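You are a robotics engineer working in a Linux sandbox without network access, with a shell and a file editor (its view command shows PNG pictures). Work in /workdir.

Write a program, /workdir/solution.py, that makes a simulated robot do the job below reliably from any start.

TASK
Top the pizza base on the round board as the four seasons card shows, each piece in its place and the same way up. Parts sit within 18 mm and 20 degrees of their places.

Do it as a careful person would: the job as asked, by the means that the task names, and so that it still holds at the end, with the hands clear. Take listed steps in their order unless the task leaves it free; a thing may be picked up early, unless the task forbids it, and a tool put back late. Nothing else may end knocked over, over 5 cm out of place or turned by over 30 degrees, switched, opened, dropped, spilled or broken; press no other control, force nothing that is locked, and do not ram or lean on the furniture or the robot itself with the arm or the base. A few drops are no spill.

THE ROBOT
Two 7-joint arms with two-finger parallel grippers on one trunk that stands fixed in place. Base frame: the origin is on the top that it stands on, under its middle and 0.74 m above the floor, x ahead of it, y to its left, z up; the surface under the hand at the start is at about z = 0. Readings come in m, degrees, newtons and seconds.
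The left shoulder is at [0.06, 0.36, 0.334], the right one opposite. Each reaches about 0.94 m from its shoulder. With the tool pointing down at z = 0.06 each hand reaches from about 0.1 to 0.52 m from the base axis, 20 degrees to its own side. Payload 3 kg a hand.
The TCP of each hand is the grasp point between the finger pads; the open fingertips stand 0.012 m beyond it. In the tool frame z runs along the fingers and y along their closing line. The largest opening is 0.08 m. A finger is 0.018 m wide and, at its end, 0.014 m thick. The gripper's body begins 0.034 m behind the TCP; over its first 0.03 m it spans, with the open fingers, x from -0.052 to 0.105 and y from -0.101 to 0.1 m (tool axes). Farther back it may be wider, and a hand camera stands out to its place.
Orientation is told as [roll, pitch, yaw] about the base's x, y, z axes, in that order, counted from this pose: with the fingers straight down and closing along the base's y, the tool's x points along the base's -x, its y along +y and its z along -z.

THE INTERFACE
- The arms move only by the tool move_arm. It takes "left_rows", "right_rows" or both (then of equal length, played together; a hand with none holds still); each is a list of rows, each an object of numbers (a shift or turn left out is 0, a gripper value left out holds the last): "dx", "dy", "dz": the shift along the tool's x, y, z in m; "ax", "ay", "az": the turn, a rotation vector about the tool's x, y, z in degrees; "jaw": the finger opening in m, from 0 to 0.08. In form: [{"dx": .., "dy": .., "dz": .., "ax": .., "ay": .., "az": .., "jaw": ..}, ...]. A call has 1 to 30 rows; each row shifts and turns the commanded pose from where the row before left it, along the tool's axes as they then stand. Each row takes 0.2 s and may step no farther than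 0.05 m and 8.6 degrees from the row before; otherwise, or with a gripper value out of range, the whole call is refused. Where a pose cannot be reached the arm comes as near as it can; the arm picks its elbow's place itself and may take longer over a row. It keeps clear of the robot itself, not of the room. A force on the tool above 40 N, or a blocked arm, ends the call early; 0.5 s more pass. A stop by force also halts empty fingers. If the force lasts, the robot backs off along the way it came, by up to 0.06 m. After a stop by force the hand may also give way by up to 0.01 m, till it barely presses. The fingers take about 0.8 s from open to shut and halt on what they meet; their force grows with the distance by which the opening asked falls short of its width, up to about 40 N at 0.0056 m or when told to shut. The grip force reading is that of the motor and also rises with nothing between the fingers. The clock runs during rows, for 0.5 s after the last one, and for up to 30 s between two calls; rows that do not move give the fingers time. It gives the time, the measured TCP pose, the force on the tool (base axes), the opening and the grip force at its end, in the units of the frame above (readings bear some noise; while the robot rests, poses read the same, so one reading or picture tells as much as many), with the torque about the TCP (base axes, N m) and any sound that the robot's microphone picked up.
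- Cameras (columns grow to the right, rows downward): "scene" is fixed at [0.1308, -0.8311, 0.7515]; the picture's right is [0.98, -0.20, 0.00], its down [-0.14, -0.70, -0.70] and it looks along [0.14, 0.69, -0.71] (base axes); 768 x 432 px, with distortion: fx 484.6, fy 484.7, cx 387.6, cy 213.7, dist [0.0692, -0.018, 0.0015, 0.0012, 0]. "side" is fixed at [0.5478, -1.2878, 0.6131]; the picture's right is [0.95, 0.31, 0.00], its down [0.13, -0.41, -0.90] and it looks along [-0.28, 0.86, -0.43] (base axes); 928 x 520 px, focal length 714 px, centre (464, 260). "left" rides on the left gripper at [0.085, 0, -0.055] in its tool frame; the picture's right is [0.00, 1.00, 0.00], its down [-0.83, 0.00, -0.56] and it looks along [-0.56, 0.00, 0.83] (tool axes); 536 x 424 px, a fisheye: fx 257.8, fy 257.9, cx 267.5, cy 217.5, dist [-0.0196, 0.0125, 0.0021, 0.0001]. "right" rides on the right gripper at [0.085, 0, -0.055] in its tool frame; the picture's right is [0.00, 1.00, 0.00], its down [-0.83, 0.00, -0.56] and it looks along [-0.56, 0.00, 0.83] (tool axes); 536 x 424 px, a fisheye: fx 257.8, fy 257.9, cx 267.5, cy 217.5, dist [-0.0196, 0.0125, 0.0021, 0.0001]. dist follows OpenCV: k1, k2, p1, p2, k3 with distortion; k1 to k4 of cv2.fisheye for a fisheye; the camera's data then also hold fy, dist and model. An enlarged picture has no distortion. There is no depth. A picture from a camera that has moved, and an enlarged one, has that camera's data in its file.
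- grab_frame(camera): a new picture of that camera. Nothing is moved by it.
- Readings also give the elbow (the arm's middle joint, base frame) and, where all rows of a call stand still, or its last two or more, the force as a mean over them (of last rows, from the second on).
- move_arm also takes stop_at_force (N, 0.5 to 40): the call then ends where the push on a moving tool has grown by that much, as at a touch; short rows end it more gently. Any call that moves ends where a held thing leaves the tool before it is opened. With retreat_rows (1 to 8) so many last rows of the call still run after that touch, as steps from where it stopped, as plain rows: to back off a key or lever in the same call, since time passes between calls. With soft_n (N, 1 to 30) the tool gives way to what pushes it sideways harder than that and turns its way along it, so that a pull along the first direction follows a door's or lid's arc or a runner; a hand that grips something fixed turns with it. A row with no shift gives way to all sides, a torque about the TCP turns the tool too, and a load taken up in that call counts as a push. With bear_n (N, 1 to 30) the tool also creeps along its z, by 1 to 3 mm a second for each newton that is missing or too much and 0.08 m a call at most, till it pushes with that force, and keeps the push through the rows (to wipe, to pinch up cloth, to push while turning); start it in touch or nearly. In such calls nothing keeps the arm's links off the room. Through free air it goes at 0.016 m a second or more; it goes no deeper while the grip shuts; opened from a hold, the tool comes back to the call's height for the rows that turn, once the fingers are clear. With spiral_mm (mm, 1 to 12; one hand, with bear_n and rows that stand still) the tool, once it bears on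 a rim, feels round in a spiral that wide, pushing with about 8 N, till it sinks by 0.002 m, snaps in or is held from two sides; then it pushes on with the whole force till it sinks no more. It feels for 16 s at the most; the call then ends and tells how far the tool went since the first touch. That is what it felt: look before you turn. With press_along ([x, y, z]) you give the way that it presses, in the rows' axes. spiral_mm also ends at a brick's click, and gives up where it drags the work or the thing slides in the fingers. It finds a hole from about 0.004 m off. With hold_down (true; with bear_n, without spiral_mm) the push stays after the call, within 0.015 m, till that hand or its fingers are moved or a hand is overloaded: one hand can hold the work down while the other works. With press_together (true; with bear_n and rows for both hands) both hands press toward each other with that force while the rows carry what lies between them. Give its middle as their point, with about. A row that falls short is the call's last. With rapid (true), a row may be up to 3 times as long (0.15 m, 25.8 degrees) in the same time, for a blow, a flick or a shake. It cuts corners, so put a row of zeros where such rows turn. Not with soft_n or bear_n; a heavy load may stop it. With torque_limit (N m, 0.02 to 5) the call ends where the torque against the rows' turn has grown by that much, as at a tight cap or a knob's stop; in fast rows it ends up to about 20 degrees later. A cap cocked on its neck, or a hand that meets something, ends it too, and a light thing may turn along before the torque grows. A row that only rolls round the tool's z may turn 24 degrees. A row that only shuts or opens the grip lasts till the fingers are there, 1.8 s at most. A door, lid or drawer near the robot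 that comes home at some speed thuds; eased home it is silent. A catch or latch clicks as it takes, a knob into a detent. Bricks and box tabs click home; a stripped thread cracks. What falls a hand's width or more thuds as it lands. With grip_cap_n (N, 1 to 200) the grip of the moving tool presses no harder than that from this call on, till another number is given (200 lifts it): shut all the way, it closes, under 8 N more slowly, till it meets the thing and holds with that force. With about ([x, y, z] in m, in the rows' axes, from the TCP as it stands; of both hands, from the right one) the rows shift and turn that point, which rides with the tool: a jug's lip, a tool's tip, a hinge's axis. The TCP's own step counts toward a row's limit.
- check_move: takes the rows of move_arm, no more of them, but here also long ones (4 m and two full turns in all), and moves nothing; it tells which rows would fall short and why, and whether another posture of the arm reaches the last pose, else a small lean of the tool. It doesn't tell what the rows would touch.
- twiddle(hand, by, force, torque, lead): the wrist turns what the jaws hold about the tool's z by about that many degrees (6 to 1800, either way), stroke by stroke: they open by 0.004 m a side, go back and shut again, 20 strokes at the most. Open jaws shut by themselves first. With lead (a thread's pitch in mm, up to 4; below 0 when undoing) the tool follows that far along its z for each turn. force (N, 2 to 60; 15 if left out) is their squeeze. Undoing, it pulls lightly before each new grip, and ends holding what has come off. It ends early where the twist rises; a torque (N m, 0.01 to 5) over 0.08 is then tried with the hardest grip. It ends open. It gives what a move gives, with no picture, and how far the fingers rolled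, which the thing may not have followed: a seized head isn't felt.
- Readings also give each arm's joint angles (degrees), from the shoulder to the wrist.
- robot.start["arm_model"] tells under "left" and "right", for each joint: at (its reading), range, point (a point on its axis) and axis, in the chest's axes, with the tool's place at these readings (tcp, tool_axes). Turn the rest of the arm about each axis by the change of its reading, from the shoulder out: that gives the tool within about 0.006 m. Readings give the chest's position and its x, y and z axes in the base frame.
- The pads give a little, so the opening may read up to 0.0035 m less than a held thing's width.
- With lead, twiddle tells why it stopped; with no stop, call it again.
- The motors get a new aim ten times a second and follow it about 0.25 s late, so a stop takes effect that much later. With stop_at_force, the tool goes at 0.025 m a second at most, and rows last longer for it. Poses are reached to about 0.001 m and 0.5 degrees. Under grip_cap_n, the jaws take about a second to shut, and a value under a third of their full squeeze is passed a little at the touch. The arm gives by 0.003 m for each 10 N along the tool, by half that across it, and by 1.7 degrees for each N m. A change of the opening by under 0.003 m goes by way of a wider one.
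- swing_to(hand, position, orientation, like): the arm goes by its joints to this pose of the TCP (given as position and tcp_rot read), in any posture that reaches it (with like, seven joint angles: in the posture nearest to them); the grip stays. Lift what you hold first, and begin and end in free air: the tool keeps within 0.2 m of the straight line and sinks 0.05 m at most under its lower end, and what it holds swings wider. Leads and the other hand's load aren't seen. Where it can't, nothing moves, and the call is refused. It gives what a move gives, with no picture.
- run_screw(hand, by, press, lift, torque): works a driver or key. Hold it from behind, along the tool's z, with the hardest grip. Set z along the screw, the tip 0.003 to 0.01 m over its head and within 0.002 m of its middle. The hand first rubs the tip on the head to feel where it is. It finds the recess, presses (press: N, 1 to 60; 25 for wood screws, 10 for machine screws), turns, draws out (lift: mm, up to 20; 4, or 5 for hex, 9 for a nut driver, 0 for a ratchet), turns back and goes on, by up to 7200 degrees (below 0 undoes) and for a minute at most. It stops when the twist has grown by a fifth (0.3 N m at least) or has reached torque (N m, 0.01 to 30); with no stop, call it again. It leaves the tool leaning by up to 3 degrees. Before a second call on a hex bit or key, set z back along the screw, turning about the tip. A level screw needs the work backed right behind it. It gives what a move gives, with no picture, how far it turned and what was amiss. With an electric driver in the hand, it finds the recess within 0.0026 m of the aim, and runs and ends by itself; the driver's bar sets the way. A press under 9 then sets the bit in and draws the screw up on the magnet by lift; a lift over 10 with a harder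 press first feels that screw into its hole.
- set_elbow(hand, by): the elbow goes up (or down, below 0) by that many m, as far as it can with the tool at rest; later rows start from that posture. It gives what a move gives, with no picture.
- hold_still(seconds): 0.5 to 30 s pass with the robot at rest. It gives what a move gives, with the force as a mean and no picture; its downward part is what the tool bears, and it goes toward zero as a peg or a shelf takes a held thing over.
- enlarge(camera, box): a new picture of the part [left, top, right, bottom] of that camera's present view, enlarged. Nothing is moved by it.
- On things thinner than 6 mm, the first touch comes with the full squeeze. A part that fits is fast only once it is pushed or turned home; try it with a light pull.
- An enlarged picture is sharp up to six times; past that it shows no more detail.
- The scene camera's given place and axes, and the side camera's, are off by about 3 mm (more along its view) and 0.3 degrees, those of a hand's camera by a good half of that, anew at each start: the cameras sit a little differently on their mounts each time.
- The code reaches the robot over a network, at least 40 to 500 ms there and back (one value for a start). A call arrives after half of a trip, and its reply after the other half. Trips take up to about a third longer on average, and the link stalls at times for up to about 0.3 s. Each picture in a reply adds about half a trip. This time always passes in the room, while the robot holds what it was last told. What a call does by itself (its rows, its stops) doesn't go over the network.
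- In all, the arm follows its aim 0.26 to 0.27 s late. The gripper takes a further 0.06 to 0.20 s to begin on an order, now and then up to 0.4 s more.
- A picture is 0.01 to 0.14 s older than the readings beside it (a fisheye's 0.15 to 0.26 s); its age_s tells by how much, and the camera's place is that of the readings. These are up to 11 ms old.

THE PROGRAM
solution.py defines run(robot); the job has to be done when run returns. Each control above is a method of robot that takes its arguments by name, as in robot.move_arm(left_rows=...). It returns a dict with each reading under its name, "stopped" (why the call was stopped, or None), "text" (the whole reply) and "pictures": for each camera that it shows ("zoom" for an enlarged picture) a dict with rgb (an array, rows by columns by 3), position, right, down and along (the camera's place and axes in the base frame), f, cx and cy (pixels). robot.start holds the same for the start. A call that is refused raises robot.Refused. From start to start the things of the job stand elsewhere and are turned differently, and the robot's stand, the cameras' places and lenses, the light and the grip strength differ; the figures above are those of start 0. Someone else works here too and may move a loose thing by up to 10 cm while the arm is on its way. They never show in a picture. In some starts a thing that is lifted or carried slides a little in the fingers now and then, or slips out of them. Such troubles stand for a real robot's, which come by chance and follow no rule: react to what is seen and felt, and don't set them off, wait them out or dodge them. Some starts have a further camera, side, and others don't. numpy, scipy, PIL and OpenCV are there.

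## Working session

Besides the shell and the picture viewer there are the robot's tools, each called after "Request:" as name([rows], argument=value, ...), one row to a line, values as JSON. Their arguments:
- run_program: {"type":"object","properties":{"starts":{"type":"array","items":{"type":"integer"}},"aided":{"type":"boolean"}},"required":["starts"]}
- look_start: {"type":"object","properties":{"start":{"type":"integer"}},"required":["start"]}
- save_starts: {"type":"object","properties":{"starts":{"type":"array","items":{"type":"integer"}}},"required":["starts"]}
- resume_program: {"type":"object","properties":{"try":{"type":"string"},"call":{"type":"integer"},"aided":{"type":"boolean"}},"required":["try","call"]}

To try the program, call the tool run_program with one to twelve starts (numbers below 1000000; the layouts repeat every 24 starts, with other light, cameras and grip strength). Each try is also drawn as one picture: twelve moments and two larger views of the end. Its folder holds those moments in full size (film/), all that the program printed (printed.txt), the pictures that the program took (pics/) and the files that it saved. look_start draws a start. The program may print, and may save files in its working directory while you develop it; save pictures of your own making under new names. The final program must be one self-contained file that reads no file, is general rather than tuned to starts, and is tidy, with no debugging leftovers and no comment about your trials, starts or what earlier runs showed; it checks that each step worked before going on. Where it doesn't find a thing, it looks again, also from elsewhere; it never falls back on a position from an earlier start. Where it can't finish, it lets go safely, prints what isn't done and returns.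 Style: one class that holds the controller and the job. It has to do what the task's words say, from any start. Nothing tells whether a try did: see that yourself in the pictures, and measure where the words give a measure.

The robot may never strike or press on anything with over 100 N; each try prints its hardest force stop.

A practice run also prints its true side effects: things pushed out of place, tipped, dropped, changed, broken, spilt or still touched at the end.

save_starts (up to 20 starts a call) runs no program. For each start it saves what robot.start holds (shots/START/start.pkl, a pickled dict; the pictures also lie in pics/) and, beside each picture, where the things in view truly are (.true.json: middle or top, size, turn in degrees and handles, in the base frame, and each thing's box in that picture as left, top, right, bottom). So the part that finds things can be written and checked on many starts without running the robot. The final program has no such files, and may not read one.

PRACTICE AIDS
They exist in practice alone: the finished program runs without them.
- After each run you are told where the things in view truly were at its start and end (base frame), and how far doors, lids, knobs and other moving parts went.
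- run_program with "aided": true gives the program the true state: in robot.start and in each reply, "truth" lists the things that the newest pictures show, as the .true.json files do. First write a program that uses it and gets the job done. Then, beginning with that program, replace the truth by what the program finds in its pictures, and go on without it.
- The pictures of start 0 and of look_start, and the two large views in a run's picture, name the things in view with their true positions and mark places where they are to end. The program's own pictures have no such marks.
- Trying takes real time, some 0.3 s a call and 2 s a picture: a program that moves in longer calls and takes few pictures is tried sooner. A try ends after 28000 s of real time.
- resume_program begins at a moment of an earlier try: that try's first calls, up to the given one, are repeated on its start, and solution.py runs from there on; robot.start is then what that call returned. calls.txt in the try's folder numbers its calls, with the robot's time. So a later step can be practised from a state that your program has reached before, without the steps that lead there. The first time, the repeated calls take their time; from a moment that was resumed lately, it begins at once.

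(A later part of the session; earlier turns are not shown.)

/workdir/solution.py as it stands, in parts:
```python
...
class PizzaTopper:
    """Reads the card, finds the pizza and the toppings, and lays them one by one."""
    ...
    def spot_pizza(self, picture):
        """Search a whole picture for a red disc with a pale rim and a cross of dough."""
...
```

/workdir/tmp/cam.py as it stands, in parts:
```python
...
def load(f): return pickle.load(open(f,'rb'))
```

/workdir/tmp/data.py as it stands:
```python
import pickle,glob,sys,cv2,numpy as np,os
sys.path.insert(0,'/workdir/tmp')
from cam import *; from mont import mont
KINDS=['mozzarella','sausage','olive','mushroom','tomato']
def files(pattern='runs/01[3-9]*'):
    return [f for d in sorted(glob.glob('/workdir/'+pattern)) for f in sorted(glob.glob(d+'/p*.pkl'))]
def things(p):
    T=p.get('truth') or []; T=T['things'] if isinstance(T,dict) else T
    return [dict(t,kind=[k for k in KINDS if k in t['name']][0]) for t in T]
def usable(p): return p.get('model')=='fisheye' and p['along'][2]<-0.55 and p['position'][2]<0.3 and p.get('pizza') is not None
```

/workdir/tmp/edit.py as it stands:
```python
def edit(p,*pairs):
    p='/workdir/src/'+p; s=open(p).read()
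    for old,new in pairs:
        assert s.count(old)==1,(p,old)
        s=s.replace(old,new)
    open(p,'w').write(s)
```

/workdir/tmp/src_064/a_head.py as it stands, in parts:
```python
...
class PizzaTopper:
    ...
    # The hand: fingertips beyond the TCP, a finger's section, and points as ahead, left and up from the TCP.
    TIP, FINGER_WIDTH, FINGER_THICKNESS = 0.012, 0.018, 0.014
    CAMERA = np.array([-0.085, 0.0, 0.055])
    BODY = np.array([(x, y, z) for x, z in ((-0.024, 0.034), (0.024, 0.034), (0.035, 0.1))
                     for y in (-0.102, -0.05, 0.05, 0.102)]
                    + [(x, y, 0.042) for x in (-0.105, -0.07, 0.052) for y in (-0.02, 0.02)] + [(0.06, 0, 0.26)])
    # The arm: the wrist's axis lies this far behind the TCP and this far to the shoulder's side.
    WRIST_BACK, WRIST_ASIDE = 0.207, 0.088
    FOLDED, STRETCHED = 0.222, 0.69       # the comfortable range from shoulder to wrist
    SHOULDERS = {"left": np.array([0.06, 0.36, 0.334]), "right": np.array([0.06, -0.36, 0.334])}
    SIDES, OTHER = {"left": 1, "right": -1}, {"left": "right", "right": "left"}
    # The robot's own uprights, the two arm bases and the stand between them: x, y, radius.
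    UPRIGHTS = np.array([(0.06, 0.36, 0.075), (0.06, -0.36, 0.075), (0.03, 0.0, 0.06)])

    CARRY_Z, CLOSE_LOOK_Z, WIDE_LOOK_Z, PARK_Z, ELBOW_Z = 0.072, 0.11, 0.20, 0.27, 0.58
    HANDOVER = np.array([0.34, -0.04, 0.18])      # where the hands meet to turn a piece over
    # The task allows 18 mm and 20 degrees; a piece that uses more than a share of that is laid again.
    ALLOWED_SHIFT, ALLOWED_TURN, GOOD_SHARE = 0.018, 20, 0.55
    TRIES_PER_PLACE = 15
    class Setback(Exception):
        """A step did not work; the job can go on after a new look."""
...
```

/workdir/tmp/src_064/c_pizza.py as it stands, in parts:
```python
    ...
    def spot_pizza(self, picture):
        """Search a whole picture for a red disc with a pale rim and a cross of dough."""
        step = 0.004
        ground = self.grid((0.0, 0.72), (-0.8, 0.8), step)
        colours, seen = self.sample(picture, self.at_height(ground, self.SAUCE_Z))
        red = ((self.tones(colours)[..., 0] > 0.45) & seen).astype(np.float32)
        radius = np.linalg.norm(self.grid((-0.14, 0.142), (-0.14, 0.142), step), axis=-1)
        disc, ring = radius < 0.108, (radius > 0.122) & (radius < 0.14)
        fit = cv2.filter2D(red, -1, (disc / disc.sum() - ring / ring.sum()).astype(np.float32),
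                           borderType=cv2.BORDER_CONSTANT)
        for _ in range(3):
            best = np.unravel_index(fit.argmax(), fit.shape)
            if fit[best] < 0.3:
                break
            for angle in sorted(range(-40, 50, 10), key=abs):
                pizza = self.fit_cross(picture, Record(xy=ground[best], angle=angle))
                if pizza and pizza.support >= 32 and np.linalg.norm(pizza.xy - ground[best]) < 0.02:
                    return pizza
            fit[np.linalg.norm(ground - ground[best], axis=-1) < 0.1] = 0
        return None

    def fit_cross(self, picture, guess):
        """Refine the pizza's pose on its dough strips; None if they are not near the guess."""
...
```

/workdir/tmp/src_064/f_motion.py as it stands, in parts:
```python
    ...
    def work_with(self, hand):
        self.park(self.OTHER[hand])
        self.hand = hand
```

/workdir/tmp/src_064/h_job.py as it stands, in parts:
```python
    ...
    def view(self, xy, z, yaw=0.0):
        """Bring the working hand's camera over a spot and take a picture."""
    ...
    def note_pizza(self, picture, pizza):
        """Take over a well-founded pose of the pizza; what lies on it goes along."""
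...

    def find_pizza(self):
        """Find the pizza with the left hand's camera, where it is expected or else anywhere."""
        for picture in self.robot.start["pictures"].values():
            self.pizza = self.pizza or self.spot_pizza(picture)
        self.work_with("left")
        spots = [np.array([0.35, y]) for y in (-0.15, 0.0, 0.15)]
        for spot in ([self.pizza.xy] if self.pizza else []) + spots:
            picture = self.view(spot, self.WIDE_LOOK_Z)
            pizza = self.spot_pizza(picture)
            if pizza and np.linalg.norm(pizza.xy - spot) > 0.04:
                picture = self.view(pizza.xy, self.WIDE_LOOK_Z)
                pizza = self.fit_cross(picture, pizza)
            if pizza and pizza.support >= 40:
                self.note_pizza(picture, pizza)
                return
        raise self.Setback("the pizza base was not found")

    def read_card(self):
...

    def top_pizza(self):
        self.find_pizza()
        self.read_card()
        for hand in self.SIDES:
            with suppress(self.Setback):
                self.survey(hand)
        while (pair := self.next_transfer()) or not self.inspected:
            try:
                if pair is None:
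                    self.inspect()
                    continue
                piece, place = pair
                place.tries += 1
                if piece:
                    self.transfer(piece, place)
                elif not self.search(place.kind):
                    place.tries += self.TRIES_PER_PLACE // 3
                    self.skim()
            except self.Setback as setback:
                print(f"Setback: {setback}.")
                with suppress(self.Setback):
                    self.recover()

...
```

View /workdir/tmp/s322.png

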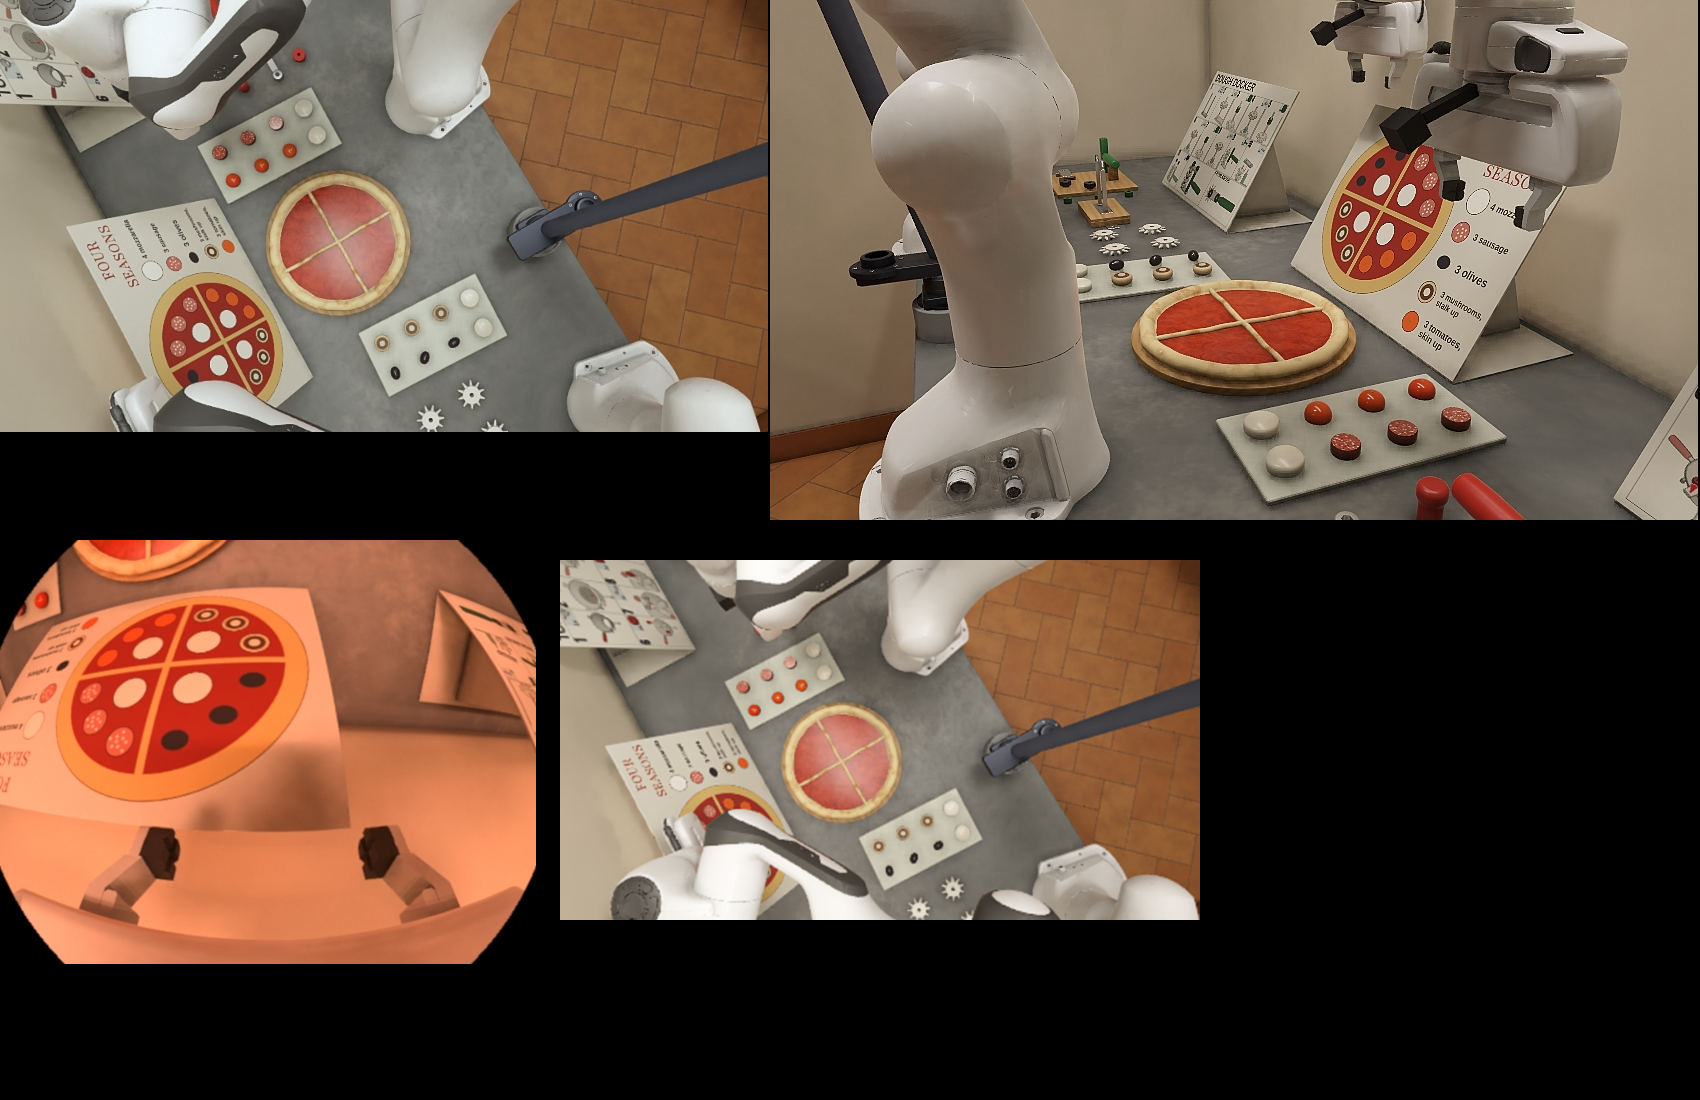

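```bash
cd /workdir && cat > tmp/replay322.py <<'E'
import pickle,sys,numpy as np
sys.path.insert(0,'/workdir')
import solution as S
from types import SimpleNamespace as R
for s in sys.argv[1:]:
    d=pickle.load(open(f'/workdir/shots/{s}/start.pkl','rb'))
    T=S.PizzaTopper(R(start=d))
    out=[]
    for name,p in d['pictures'].items():
        z=T.spot_pizza(p)
        out.append((name,None if z is None else (z.xy.round(3).tolist(),round(z.angle,1),z.support)))
    print(s,out)
E
python3 tmp/replay322.py 322 $(seq 0 23)
```

```text
322 [('scene', ([0.646, -0.125], np.float64(-0.5), 73)), ('right', ([0.356, -0.187], np.float64(0.0), 54)), ('left', None), ('side', ([0.354, -0.186], np.float64(0.4), 75))]
0 [('scene', ([0.359, -0.182], np.float64(-0.0), 76)), ('right', ([0.354, -0.188], np.float64(-0.1), 76)), ('left', None), ('side', ([0.358, -0.178], np.float64(-0.2), 76))]
1 [('scene', ([0.352, -0.186], np.float64(0.1), 76)), ('right', ([0.357, -0.189], np.float64(0.0), 68)), ('left', ([0.356, -0.185], np.float64(-0.1), 69)), ('side', ([0.355, -0.178], np.float64(0.1), 75))]
2 [('scene', ([0.362, -0.192], np.float64(0.0), 76)), ('right', ([0.356, -0.19], np.float64(-0.2), 76)), ('left', ([0.356, -0.184], np.float64(0.1), 60)), ('side', ([0.357, -0.186], np.float64(0.0), 76))]
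3 [('scene', ([0.36, -0.186], np.float64(0.1), 76)), ('right', ([0.354, -0.189], np.float64(0.3), 71)), ('left', None), ('side', ([0.357, -0.187], np.float64(-0.5), 76))]
4 [('scene', ([0.35, -0.188], np.float64(-0.5), 76)), ('right', ([0.357, -0.189], np.float64(-0.1), 76)), ('left', None), ('side', ([0.362, -0.177], np.float64(-0.2), 76))]
5 [('scene', ([0.358, -0.186], np.float64(-0.1), 76)), ('right', ([0.355, -0.186], np.float64(-0.1), 76)), ('left', None), ('side', ([0.358, -0.184], np.float64(-0.0), 76))]
6 [('scene', ([0.358, -0.182], np.float64(-0.1), 76)), ('right', ([0.357, -0.191], np.float64(0.1), 76)), ('left', None), ('side', ([0.354, -0.178], np.float64(0.2), 76))]
7 [('scene', ([0.357, -0.187], np.float64(0.0), 76)), ('right', ([0.359, -0.188], np.float64(-0.1), 76)), ('left', ([0.358, -0.184], np.float64(0.2), 52)), ('side', ([0.356, -0.179], np.float64(-0.0), 76))]
8 [('scene', ([0.366, -0.18], np.float64(0.2), 76)), ('right', ([0.356, -0.186], np.float64(0.0), 76)), ('left', ([0.357, -0.185], np.float64(0.4), 69)), ('side', ([0.355, -0.184], np.float64(0.2), 76))]
9 [('scene', ([0.359, -0.184], np.float64(-0.1), 76)), ('right', ([0.357, -0.192], np.float64(0.1), 76)), ('left', ([0.355, -0.185], np.float64(0.2), 41)), ('side', ([0.358, -0.179], np.float64(0.2), 74))]
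10 [('scene', ([0.356, -0.183], np.float64(0.0), 76)), ('right', ([0.356, -0.186], np.float64(0.2), 72)), ('left', None), ('side', ([0.357, -0.179], np.float64(0.1), 76))]
11 [('scene', ([0.352, -0.187], np.float64(-0.0), 76)), ('right', ([0.359, -0.185], np.float64(0.2), 69)), ('left', None), ('side', ([0.359, -0.18], np.float64(0.1), 73))]
12 [('scene', ([0.354, -0.178], np.float64(-0.1), 76)), ('right', ([0.355, -0.186], np.float64(0.3), 65)), ('left', None), ('side', ([0.356, -0.184], np.float64(-0.1), 76))]
13 [('scene', ([0.356, -0.186], np.float64(-0.0), 76)), ('right', ([0.355, -0.183], np.float64(0.1), 73)), ('left', None), ('side', ([0.356, -0.194], np.float64(0.1), 76))]
14 [('scene', ([0.358, -0.184], np.float64(0.1), 76)), ('right', ([0.358, -0.19], np.float64(0.0), 76)), ('left', None), ('side', ([0.358, -0.174], np.float64(0.2), 73))]
15 [('scene', ([0.355, -0.189], np.float64(-0.1), 76)), ('right', ([0.356, -0.185], np.float64(-0.3), 74)), ('left', None), ('side', ([0.361, -0.188], np.float64(0.1), 74))]
16 [('scene', ([0.358, -0.183], np.float64(0.1), 76)), ('right', ([0.358, -0.187], np.float64(0.0), 76)), ('left', None), ('side', ([0.361, -0.175], np.float64(0.3), 73))]
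17 [('scene', ([0.357, -0.184], np.float64(0.2), 76)), ('right', ([0.354, -0.188], np.float64(-0.2), 76)), ('left', None), ('side', ([0.355, -0.186], np.float64(0.1), 74))]
18 [('scene', ([0.359, -0.182], np.float64(0.0), 76)), ('right', ([0.357, -0.19], np.float64(0.2), 72)), ('left', None), ('side', ([0.361, -0.175], np.float64(-0.0), 76))]
19 [('scene', ([0.359, -0.187], np.float64(-0.2), 75)), ('right', ([0.358, -0.187], np.float64(-0.0), 76)), ('left', ([0.358, -0.187], np.float64(0.7), 32)), ('side', ([0.363, -0.183], np.float64(0.0), 76))]
20 [('scene', ([0.352, -0.19], np.float64(0.2), 75)), ('right', ([0.354, -0.188], np.float64(0.3), 68)), ('left', None), ('side', ([0.361, -0.176], np.float64(0.0), 75))]
21 [('scene', ([0.36, -0.178], np.float64(0.3), 76)), ('right', ([0.36, -0.192], np.float64(0.1), 69)), ('left', None), ('side', ([0.354, -0.177], np.float64(0.3), 76))]
22 [('scene', ([0.356, -0.182], np.float64(0.2), 76)), ('right', ([0.356, -0.185], np.float64(-0.2), 61)), ('left', None), ('side', ([0.356, -0.179], np.float64(0.2), 75))]
23 [('scene', ([0.362, -0.18], np.float64(-0.1), 76)), ('right', ([0.356, -0.188], np.float64(-0.1), 76)), ('left', None), ('side', ([0.359, -0.188], np.float64(0.2), 76))]
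```

```bash
cd /workdir && cat tmp/dev_log.py | head -70; cat tmp/det0.py | head -30; grep -h -i "card" runs/063_*/log.txt | head -8
```

```text
import pickle, sys
class Logged:
    """Development only: writes every call to log.txt."""
    def __init__(self, robot):
        self._r = robot; self.start = robot.start; self.Refused = robot.Refused; self.n = 0
        self.f = open('log.txt', 'w')
    def __getattr__(self, name):
        fn = getattr(self._r, name)
        def call(**kw):
            self.n += 1
            fr = sys._getframe(1); chain = []
            while fr and len(chain) < 4:
                chain.append(fr.f_code.co_name); fr = fr.f_back
            try:
                out = fn(**kw)
            except self._r.Refused as e:
                self.f.write('%d %s REFUSED %s\n' % (self.n, name, e)); self.f.flush(); raise
            self.last = out
            line = '%d %s %s' % (self.n, name, '<'.join(chain))
            hands = [h for h in ('left', 'right') if h + '_rows' in kw or kw.get('hand') == h]
            if 't' in out: line += ' t=%.1f' % out['t']
            for h in hands:
                if h + '_position' in out:
                    line += ' %s rows=%d pos=%s rot=%s F=%s gap=%.4f g=%.1f q=%s' % (h, len(kw.get(h + '_rows', [])), out[h + '_position'], out[h + '_tcp_rot'], out[h + '_contact_force'], out[h + '_finger_gap'], out[h + '_grip_force'], [round(a) for a in out[h + '_joint angles']])
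            if name == 'set_elbow': line += ' ELBOW %s %s' % (out[kw['hand'] + '_elbow'], out['text'][-200:].replace('\n', ' '))
            line += ' ' + str({k: v for k, v in kw.items() if not k.endswith('rows')})
            if out.get('stopped'): line += ' STOP ' + str(out['stopped'])
            if name == 'check_move': line += ' ' + out['text'][:200]
            snd = [l for l in out.get('text', '').split('\n') if 'sound' in l.lower() or 'thud' in l.lower()]
            if snd: line += ' SOUND ' + str(snd)
            self.f.write(line + '\n'); self.f.flush()
            return out
        return call
import sys; sys.path.insert(0,'/workdir/tmp')
from data import *
import time
src=''.join(open('/workdir/src/'+f).read() for f in sorted(os.listdir('/workdir/src')) if f[0] in 'abcdefgh')
ns={}; exec(compile(src,'src','exec'),ns); PT=ns['PizzaTopper']; Record=ns['Record']
def make(p):
    o=PT.__new__(PT); o.pizza=Record(xy=p['pizza'][0],angle=p['pizza'][1],dough=None); o.card=p.get('card') and Record(point=p['card'][0],normal=p['card'][1]); o.pieces=[]; o.held=None
    o.trays={h:Record(xy=v[0],angle=v[1]) for h,v in p.get('trays',{}).items()}; o.dough=p.get('dough',{})
    return o
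def load(f):
    p=pickle.load(open(f,'rb')); p['file']=f; return p
5 grab_frame snap<snap<read_card<top_pizza {'camera': 'left'}
7 grab_frame snap<snap<read_card<top_pizza {'camera': 'left'}
5 grab_frame snap<snap<read_card<top_pizza {'camera': 'left'}
7 grab_frame snap<snap<read_card<top_pizza {'camera': 'left'}
5 grab_frame snap<snap<read_card<top_pizza {'camera': 'left'}
7 grab_frame snap<snap<read_card<top_pizza {'camera': 'left'}
5 grab_frame snap<snap<read_card<top_pizza {'camera': 'left'}
7 grab_frame snap<snap<read_card<top_pizza {'camera': 'left'}
```

Request:
save_starts(starts=[2000,2001,2002,2003,2004,2005,2006,2007,2008,2009,2010,2011,2012,2013,2014,2015,2016,2017,2018,2019])

```text
shots/2000: start.pkl, pics/000_scene.true.json, pics/000_right.true.json, pics/000_left.true.json, pics/000_side.true.json
shots/2001: start.pkl, pics/000_scene.true.json, pics/000_right.true.json, pics/000_left.true.json, pics/000_side.true.json
shots/2002: start.pkl, pics/000_scene.true.json, pics/000_right.true.json, pics/000_left.true.json, pics/000_side.true.json
shots/2003: start.pkl, pics/000_scene.true.json, pics/000_right.true.json, pics/000_left.true.json, pics/000_side.true.json
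shots/2004: start.pkl, pics/000_scene.true.json, pics/000_right.true.json, pics/000_left.true.json, pics/000_side.true.json
shots/2005: start.pkl, pics/000_scene.true.json, pics/000_right.true.json, pics/000_left.true.json, pics/000_side.true.json
shots/2006: start.pkl, pics/000_scene.true.json, pics/000_right.true.json, pics/000_left.true.json, pics/000_side.true.json
shots/2007: start.pkl, pics/000_scene.true.json, pics/000_right.true.json, pics/000_left.true.json, pics/000_side.true.json
shots/2008: start.pkl, pics/000_scene.true.json, pics/000_right.true.json, pics/000_left.true.json, pics/000_side.true.json
shots/2009: start.pkl, pics/000_scene.true.json, pics/000_right.true.json, pics/000_left.true.json, pics/000_side.true.json
shots/2010: start.pkl, pics/000_scene.true.json, pics/000_right.true.json, pics/000_left.true.json, pics/000_side.true.json
shots/2011: start.pkl, pics/000_scene.true.json, pics/000_right.true.json, pics/000_left.true.json, pics/000_side.true.json
shots/2012: start.pkl, pics/000_scene.true.json, pics/000_right.true.json, pics/000_left.true.json, pics/000_side.true.json
shots/2013: start.pkl, pics/000_scene.true.json, pics/000_right.true.json, pics/000_left.true.json, pics/000_side.true.json
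shots/2014: start.pkl, pics/000_scene.true.json, pics/000_right.true.json, pics/000_left.true.json, pics/000_side.true.json
shots/2015: start.pkl, pics/000_scene.true.json, pics/000_right.true.json, pics/000_left.true.json, pics/000_side.true.json
shots/2016: start.pkl, pics/000_scene.true.json, pics/000_right.true.json, pics/000_left.true.json, pics/000_side.true.json
shots/2017: start.pkl, pics/000_scene.true.json, pics/000_right.true.json, pics/000_left.true.json, pics/000_side.true.json
shots/2018: start.pkl, pics/000_scene.true.json, pics/000_right.true.json, pics/000_left.true.json, pics/000_side.true.json
shots/2019: start.pkl, pics/000_scene.true.json, pics/000_right.true.json, pics/000_left.true.json, pics/000_side.true.json
```

Request:
save_starts(starts=[2020,2021,2022,2023,2024,2025,2026,2027,2028,2029,2030,2031,2032,2033,2034,2035,2036,2037,2038,2039])

```text
shots/2020: start.pkl, pics/000_scene.true.json, pics/000_right.true.json, pics/000_left.true.json, pics/000_side.true.json
shots/2021: start.pkl, pics/000_scene.true.json, pics/000_right.true.json, pics/000_left.true.json, pics/000_side.true.json
shots/2022: start.pkl, pics/000_scene.true.json, pics/000_right.true.json, pics/000_left.true.json, pics/000_side.true.json
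shots/2023: start.pkl, pics/000_scene.true.json, pics/000_right.true.json, pics/000_left.true.json, pics/000_side.true.json
shots/2024: start.pkl, pics/000_scene.true.json, pics/000_right.true.json, pics/000_left.true.json, pics/000_side.true.json
shots/2025: start.pkl, pics/000_scene.true.json, pics/000_right.true.json, pics/000_left.true.json, pics/000_side.true.json
shots/2026: start.pkl, pics/000_scene.true.json, pics/000_right.true.json, pics/000_left.true.json, pics/000_side.true.json
shots/2027: start.pkl, pics/000_scene.true.json, pics/000_right.true.json, pics/000_left.true.json, pics/000_side.true.json
shots/2028: start.pkl, pics/000_scene.true.json, pics/000_right.true.json, pics/000_left.true.json, pics/000_side.true.json
shots/2029: start.pkl, pics/000_scene.true.json, pics/000_right.true.json, pics/000_left.true.json, pics/000_side.true.json
shots/2030: start.pkl, pics/000_scene.true.json, pics/000_right.true.json, pics/000_left.true.json, pics/000_side.true.json
shots/2031: start.pkl, pics/000_scene.true.json, pics/000_right.true.json, pics/000_left.true.json, pics/000_side.true.json
shots/2032: start.pkl, pics/000_scene.true.json, pics/000_right.true.json, pics/000_left.true.json, pics/000_side.true.json
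shots/2033: start.pkl, pics/000_scene.true.json, pics/000_right.true.json, pics/000_left.true.json, pics/000_side.true.json
shots/2034: start.pkl, pics/000_scene.true.json, pics/000_right.true.json, pics/000_left.true.json, pics/000_side.true.json
shots/2035: start.pkl, pics/000_scene.true.json, pics/000_right.true.json, pics/000_left.true.json, pics/000_side.true.json
shots/2036: start.pkl, pics/000_scene.true.json, pics/000_right.true.json, pics/000_left.true.json, pics/000_side.true.json
shots/2037: start.pkl, pics/000_scene.true.json, pics/000_right.true.json, pics/000_left.true.json, pics/000_side.true.json
shots/2038: start.pkl, pics/000_scene.true.json, pics/000_right.true.json, pics/000_left.true.json, pics/000_side.true.json
shots/2039: start.pkl, pics/000_scene.true.json, pics/000_right.true.json, pics/000_left.true.json, pics/000_side.true.json
```

Request:
save_starts(starts=[2040,2041,2042,2043,2044,2045,2046,2047,2048,2049,2050,2051,2052,2053,2054,2055,2056,2057,2058,2059])

```text
shots/2040: start.pkl, pics/000_scene.true.json, pics/000_right.true.json, pics/000_left.true.json, pics/000_side.true.json
shots/2041: start.pkl, pics/000_scene.true.json, pics/000_right.true.json, pics/000_left.true.json, pics/000_side.true.json
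shots/2042: start.pkl, pics/000_scene.true.json, pics/000_right.true.json, pics/000_left.true.json, pics/000_side.true.json
shots/2043: start.pkl, pics/000_scene.true.json, pics/000_right.true.json, pics/000_left.true.json, pics/000_side.true.json
shots/2044: start.pkl, pics/000_scene.true.json, pics/000_right.true.json, pics/000_left.true.json, pics/000_side.true.json
shots/2045: start.pkl, pics/000_scene.true.json, pics/000_right.true.json, pics/000_left.true.json, pics/000_side.true.json
shots/2046: start.pkl, pics/000_scene.true.json, pics/000_right.true.json, pics/000_left.true.json, pics/000_side.true.json
shots/2047: start.pkl, pics/000_scene.true.json, pics/000_right.true.json, pics/000_left.true.json, pics/000_side.true.json
shots/2048: start.pkl, pics/000_scene.true.json, pics/000_right.true.json, pics/000_left.true.json, pics/000_side.true.json
shots/2049: start.pkl, pics/000_scene.true.json, pics/000_right.true.json, pics/000_left.true.json, pics/000_side.true.json
shots/2050: start.pkl, pics/000_scene.true.json, pics/000_right.true.json, pics/000_left.true.json, pics/000_side.true.json
shots/2051: start.pkl, pics/000_scene.true.json, pics/000_right.true.json, pics/000_left.true.json, pics/000_side.true.json
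shots/2052: start.pkl, pics/000_scene.true.json, pics/000_right.true.json, pics/000_left.true.json, pics/000_side.true.json
shots/2053: start.pkl, pics/000_scene.true.json, pics/000_right.true.json, pics/000_left.true.json, pics/000_side.true.json
shots/2054: start.pkl, pics/000_scene.true.json, pics/000_right.true.json, pics/000_left.true.json, pics/000_side.true.json
shots/2055: start.pkl, pics/000_scene.true.json, pics/000_right.true.json, pics/000_left.true.json, pics/000_side.true.json
shots/2056: start.pkl, pics/000_scene.true.json, pics/000_right.true.json, pics/000_left.true.json, pics/000_side.true.json
shots/2057: start.pkl, pics/000_scene.true.json, pics/000_right.true.json, pics/000_left.true.json, pics/000_side.true.json
shots/2058: start.pkl, pics/000_scene.true.json, pics/000_right.true.json, pics/000_left.true.json, pics/000_side.true.json
shots/2059: start.pkl, pics/000_scene.true.json, pics/000_right.true.json, pics/000_left.true.json, pics/000_side.true.json
```

Request:
save_starts(starts=[2060,2061,2062,2063,2064,2065,2066,2067,2068,2069,2070,2071,2072,2073,2074,2075,2076,2077,2078,2079])

```text
shots/2060: start.pkl, pics/000_scene.true.json, pics/000_right.true.json, pics/000_left.true.json, pics/000_side.true.json
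shots/2061: start.pkl, pics/000_scene.true.json, pics/000_right.true.json, pics/000_left.true.json, pics/000_side.true.json
shots/2062: start.pkl, pics/000_scene.true.json, pics/000_right.true.json, pics/000_left.true.json, pics/000_side.true.json
shots/2063: start.pkl, pics/000_scene.true.json, pics/000_right.true.json, pics/000_left.true.json, pics/000_side.true.json
shots/2064: start.pkl, pics/000_scene.true.json, pics/000_right.true.json, pics/000_left.true.json, pics/000_side.true.json
shots/2065: start.pkl, pics/000_scene.true.json, pics/000_right.true.json, pics/000_left.true.json, pics/000_side.true.json
shots/2066: start.pkl, pics/000_scene.true.json, pics/000_right.true.json, pics/000_left.true.json, pics/000_side.true.json
shots/2067: start.pkl, pics/000_scene.true.json, pics/000_right.true.json, pics/000_left.true.json, pics/000_side.true.json
shots/2068: start.pkl, pics/000_scene.true.json, pics/000_right.true.json, pics/000_left.true.json, pics/000_side.true.json
shots/2069: start.pkl, pics/000_scene.true.json, pics/000_right.true.json, pics/000_left.true.json, pics/000_side.true.json
shots/2070: start.pkl, pics/000_scene.true.json, pics/000_right.true.json, pics/000_left.true.json, pics/000_side.true.json
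shots/2071: start.pkl, pics/000_scene.true.json, pics/000_right.true.json, pics/000_left.true.json, pics/000_side.true.json
shots/2072: start.pkl, pics/000_scene.true.json, pics/000_right.true.json, pics/000_left.true.json, pics/000_side.true.json
shots/2073: start.pkl, pics/000_scene.true.json, pics/000_right.true.json, pics/000_left.true.json, pics/000_side.true.json
shots/2074: start.pkl, pics/000_scene.true.json, pics/000_right.true.json, pics/000_left.true.json, pics/000_side.true.json
shots/2075: start.pkl, pics/000_scene.true.json, pics/000_right.true.json, pics/000_left.true.json, pics/000_side.true.json
shots/2076: start.pkl, pics/000_scene.true.json, pics/000_right.true.json, pics/000_left.true.json, pics/000_side.true.json
shots/2077: start.pkl, pics/000_scene.true.json, pics/000_right.true.json, pics/000_left.true.json, pics/000_side.true.json
shots/2078: start.pkl, pics/000_scene.true.json, pics/000_right.true.json, pics/000_left.true.json, pics/000_side.true.json
shots/2079: start.pkl, pics/000_scene.true.json, pics/000_right.true.json, pics/000_left.true.json, pics/000_side.true.json
```

```bash
cd /workdir && cat > tmp/starts_all.py <<'E'
import sys; sys.path.insert(0,'/workdir/tmp')
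from det0 import *
from multiprocessing import Pool
def one(s):
    d=pickle.load(open(f'/workdir/shots/{s}/start.pkl','rb'))
    T=PT(Record(start=d)); out={}
    for name,p in d['pictures'].items():
        z=T.spot_pizza(p); out[name]=None if z is None else (z.xy.round(3).tolist(),round(float(z.angle),1),z.support)
    return s,out,d['left_position'],d['right_position']
S=sorted(os.listdir('/workdir/shots'),key=int)
R=Pool(4).map(one,S)
from collections import Counter
c=Counter()
for s,out,l,r in R:
    for k,v in out.items():
        ok='none' if v is None else 'ok' if np.hypot(v[0][0]-.357,v[0][1]+.185)<.02 else 'WRONG'
        c[k,ok]+=1
        if ok=='WRONG' or (ok=='none' and k!='left'): print(s,k,v)
print(len(R),sorted(c.items()))
L=np.array([r[2] for r in R]); Q=np.array([r[3] for r in R]); print(L.min(0),L.max(0),Q.min(0),Q.max(0))
print(sorted([r[2] for r in R if r[2][0]>0.58],key=lambda p:p[2])[:10])
p=load(sorted(glob.glob('/workdir/runs/063_start300/p[0-9]*.pkl'))[-1]); print(p['card'])
E
python3 tmp/starts_all.py
```

```text
322 scene ([0.646, -0.125], -0.5, 73)
2059 side None
2063 scene None
106 [(('left', 'none'), 81), (('left', 'ok'), 25), (('right', 'ok'), 106), (('scene', 'WRONG'), 1), (('scene', 'none'), 1), (('scene', 'ok'), 104), (('side', 'none'), 1), (('side', 'ok'), 105)]
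[ 0.4774 -0.1155  0.2482] [ 6.572e-01 -5.000e-04  3.585e-01] [ 0.2952 -0.5728  0.2488] [ 0.4705 -0.3795  0.3583]
[[0.5846, -0.0853, 0.2492], [0.6317, -0.0382, 0.2509], [0.6426, -0.062, 0.2519], [0.6301, -0.0626, 0.2528], [0.5878, -0.0437, 0.2548], [0.6007, -0.1153, 0.2622], [0.6572, -0.0153, 0.2629], [0.5853, -0.0338, 0.2718], [0.6239, -0.0531, 0.288], [0.5891, -0.0073, 0.2911]]
(array([ 0.60114715, -0.10658905,  0.13286449]), array([-0.86551201, -0.00334661,  0.50087699]))
```

```bash
cd /workdir/tmp && python3 - <<'E'
from edit import edit
edit('a_head.py',('''    FOLDED, STRETCHED = 0.222, 0.69       # the comfortable range from shoulder to wrist
''','''    FOLDED, STRETCHED = 0.222, 0.69       # the comfortable range from shoulder to wrist
    REACH = 0.5                           # how far ahead the hands can work
'''))
edit('c_pizza.py',('''        """Search a whole picture for a red disc with a pale rim and a cross of dough."""
''','''        """Search a whole picture for a red disc with a pale rim and a cross of dough. It must lie
        within reach: the card's drawing can look the same, but seems to lie far behind."""
'''),('''        for _ in range(3):
            best = np.unravel_index(fit.argmax(), fit.shape)
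''','''        fit[ground[..., 0] > self.REACH] = 0
        for _ in range(3):
            best = np.unravel_index(fit.argmax(), fit.shape)
'''))
edit('h_job.py',('''        """Find the pizza with the left hand's camera, where it is expected or else anywhere."""
        for picture in self.robot.start["pictures"].values():
            self.pizza = self.pizza or self.spot_pizza(picture)
        self.work_with("left")
        spots = [np.array([0.35, y]) for y in (-0.15, 0.0, 0.15)]
        for spot in ([self.pizza.xy] if self.pizza else []) + spots:
            picture = self.view(spot, self.WIDE_LOOK_Z)
            pizza = self.spot_pizza(picture)
            if pizza and np.linalg.norm(pizza.xy - spot) > 0.04:
                picture = self.view(pizza.xy, self.WIDE_LOOK_Z)
                pizza = self.fit_cross(picture, pizza)
            if pizza and pizza.support >= 40:
                self.note_pizza(picture, pizza)
                return
        raise self.Setback("the pizza base was not found")
''','''        """Find the pizza with the left hand's camera, where it is expected or else anywhere."""
        self.work_with("left")
        spots = [np.array([0.35, y]) for y in (-0.15, 0.0, 0.15)]
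        for spot in ([self.pizza.xy] if self.pizza else []) + spots:
            with suppress(self.Setback):
                picture = self.view(spot, self.WIDE_LOOK_Z)
                pizza = self.spot_pizza(picture)
                if pizza and np.linalg.norm(pizza.xy - spot) > 0.04:
                    picture = self.view(pizza.xy, self.WIDE_LOOK_Z)
                    pizza = self.fit_cross(picture, pizza)
                if pizza and pizza.support >= 40:
                    self.note_pizza(picture, pizza)
                    return
        raise self.Setback("the pizza base was not found")
'''),('''    def find_pizza(self):
''','''    def guess_pizza(self):
        """The pizza on which the first pictures agree best, or None."""
        sightings = [pizza for pizza in map(self.spot_pizza, self.robot.start["pictures"].values()) if pizza]
        return min(sightings, key=lambda pizza: sum(np.linalg.norm(pizza.xy - other.xy) for other in sightings),
                   default=None)

    def find_pizza(self):
'''),('''    def top_pizza(self):
        self.find_pizza()
''','''    def top_pizza(self):
        self.pizza = self.guess_pizza()
        self.find_pizza()
'''))
E
cd /workdir && cat >> tmp/starts_all.py <<'E'
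def guess(s):
    d=pickle.load(open(f'/workdir/shots/{s}/start.pkl','rb')); t=time.process_time(); z=PT(Record(start=d)).guess_pizza()
    return [*z.xy,z.angle,time.process_time()-t]
G=np.array([guess(s) for s in S]); print('guess',G.min(0).round(3),G.max(0).round(3))
E
python3 tmp/starts_all.py; cat tmp/dev_truth.py
```

```text
2059 side None
2063 scene None
106 [(('left', 'none'), 81), (('left', 'ok'), 25), (('right', 'ok'), 106), (('scene', 'none'), 1), (('scene', 'ok'), 105), (('side', 'none'), 1), (('side', 'ok'), 105)]
[ 0.4774 -0.1155  0.2482] [ 6.572e-01 -5.000e-04  3.585e-01] [ 0.2952 -0.5728  0.2488] [ 0.4705 -0.3795  0.3583]
[[0.5846, -0.0853, 0.2492], [0.6317, -0.0382, 0.2509], [0.6426, -0.062, 0.2519], [0.6301, -0.0626, 0.2528], [0.5878, -0.0437, 0.2548], [0.6007, -0.1153, 0.2622], [0.6572, -0.0153, 0.2629], [0.5853, -0.0338, 0.2718], [0.6239, -0.0531, 0.288], [0.5891, -0.0073, 0.2911]]
(array([ 0.60114715, -0.10658905,  0.13286449]), array([-0.86551201, -0.00334661,  0.50087699]))
guess [ 0.352 -0.192 -0.506  0.034] [ 0.363 -0.178  0.704  0.083]


class Dev(PizzaTopper):
    """Development only: saves every picture; with truth at hand it can stand in for the detector."""
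    n = 0
    USE_TRUTH = False
    def snap(self, hand):
        p = super().snap(hand)
        p['truth'] = self.robot.last.get('truth'); p['gap'] = self.gap(hand)
        p['pizza'] = self.pizza and (self.pizza.xy, self.pizza.angle)
        p['card'] = self.card and (self.card.point, self.card.normal)
        p['trays'] = {h: (t.xy, t.angle) for h, t in self.trays.items()}
        p['dough'] = dict(self.dough); p['by'] = sys._getframe(1).f_code.co_name
        self.n += 1
        pickle.dump(p, open('p%03d.pkl' % self.n, 'wb'))
        self.robot.f.write('   picture %d\n' % self.n)
        return p
    def spot_pieces(self, picture):
        if not self.USE_TRUTH:
            out = super().spot_pieces(picture)
        else:
            T = picture['truth']; T = T['things'] if isinstance(T, dict) else T
            out = []
            for t in T:
                kind = [k for k in self.KINDS if k in t['name']][0]
                xy = np.array(t['centre'][:2])
                if t['foot_top_z'][0] > 0.04: continue
                out.append(Record(kind=kind, xy=xy, floor=self.floor_under(xy), angle=self.wrap(t['yaw']), missed=0, tries=0, perch=0.0, slope=np.zeros(2),
                                  flipped=float(t['tilt'] > 90 and kind in ('tomato', 'mushroom'))))
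        self.robot.f.write('   sees ' + ' '.join('%s%s(%.0f,%.0f%s)' % (p.kind[:4], '!' * (p.flipped > .4), *p.xy * 1000, ',%.0f' % p.angle if p.kind == 'olive' else '') for p in out) + '\n')
        return out
    def take(self, plan):
        self.robot.f.write('   PLAN %s %s %s ' % (plan.piece.kind, plan.hand, plan.origin.round(3)) + ' '.join('%s %.3g' % (k, getattr(plan, k)) for k in ('cost', 'lean', 'hold', 'take_yaw', 'lay_yaw', 'lay_z')) + '\n')
        super().take(plan)
    def rows(self, hand, poses, step, turn_step):
        out = super().rows(hand, poses, step, turn_step); self._end = out[1][-1]; return out
    def move(self, hand, poses, **kw):
        ok = super().move(hand, poses, **kw)
        pos, axes = self.measured_pose(hand)
        self.robot.f.write('   RESID %s %s ok=%d rest=%d d=%s r=%s\n' % (hand, sys._getframe(1).f_code.co_name, ok, kw.get('rest', 0), ((pos - self._end[0]) * 1000).round(1).tolist(), Rotation.from_matrix(axes @ self._end[1].T).as_rotvec(degrees=True).round(1).tolist()))
        return ok
    def measure_perch(self, piece):
        super().measure_perch(piece)
        T = self.robot.last.get('truth') or []; T = T['things'] if isinstance(T, dict) else T
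        t = min((t for t in T if piece.kind in t['name']), key=lambda t: np.linalg.norm(t['centre'][:2] - piece.xy), default=None)
        self.robot.f.write('   PERCH %s xy %s perch %.4f floor %.4f true %s\n' % (piece.kind, piece.xy.round(3), piece.perch, self.floor_under(piece.xy), t and (t['centre'], round(t['centre'][2] - t['size'][2] / 2, 4), t['tilt'])))
    def skim(self):
        self.robot.f.write('   RECOVER skim\n'); super().skim()
    def recover(self):
        self.robot.f.write('   RECOVER %s\n' % (sys.exc_info()[1],))
        super().recover()

def run(robot):
    Dev(Logged(robot)).run()
```

```bash
cd /workdir && cat src/[a-h]_*.py > solution.py && python3 -m py_compile solution.py && awk 'length>120{print FILENAME": "FNR}' solution.py; python3 -c "
import pickle,os
R=[]
for s in os.listdir('shots'):
    d=pickle.load(open(f'shots/{s}/start.pkl','rb')); p=d['left_position']
    R.append((round((p[0]-.601)*-.866+(p[2]-.012-.133)*.5,3),s,p))
print(sorted(R)[:6])"
```

```text
[(0.01, '2014', [0.6572, -0.0153, 0.2629]), (0.017, '20', [0.6426, -0.062, 0.2519]), (0.026, '2044', [0.6317, -0.0382, 0.2509]), (0.029, '2033', [0.6301, -0.0626, 0.2528]), (0.049, '322', [0.6434, -0.0283, 0.3155]), (0.052, '2021', [0.6407, -0.0034, 0.3184])]
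```

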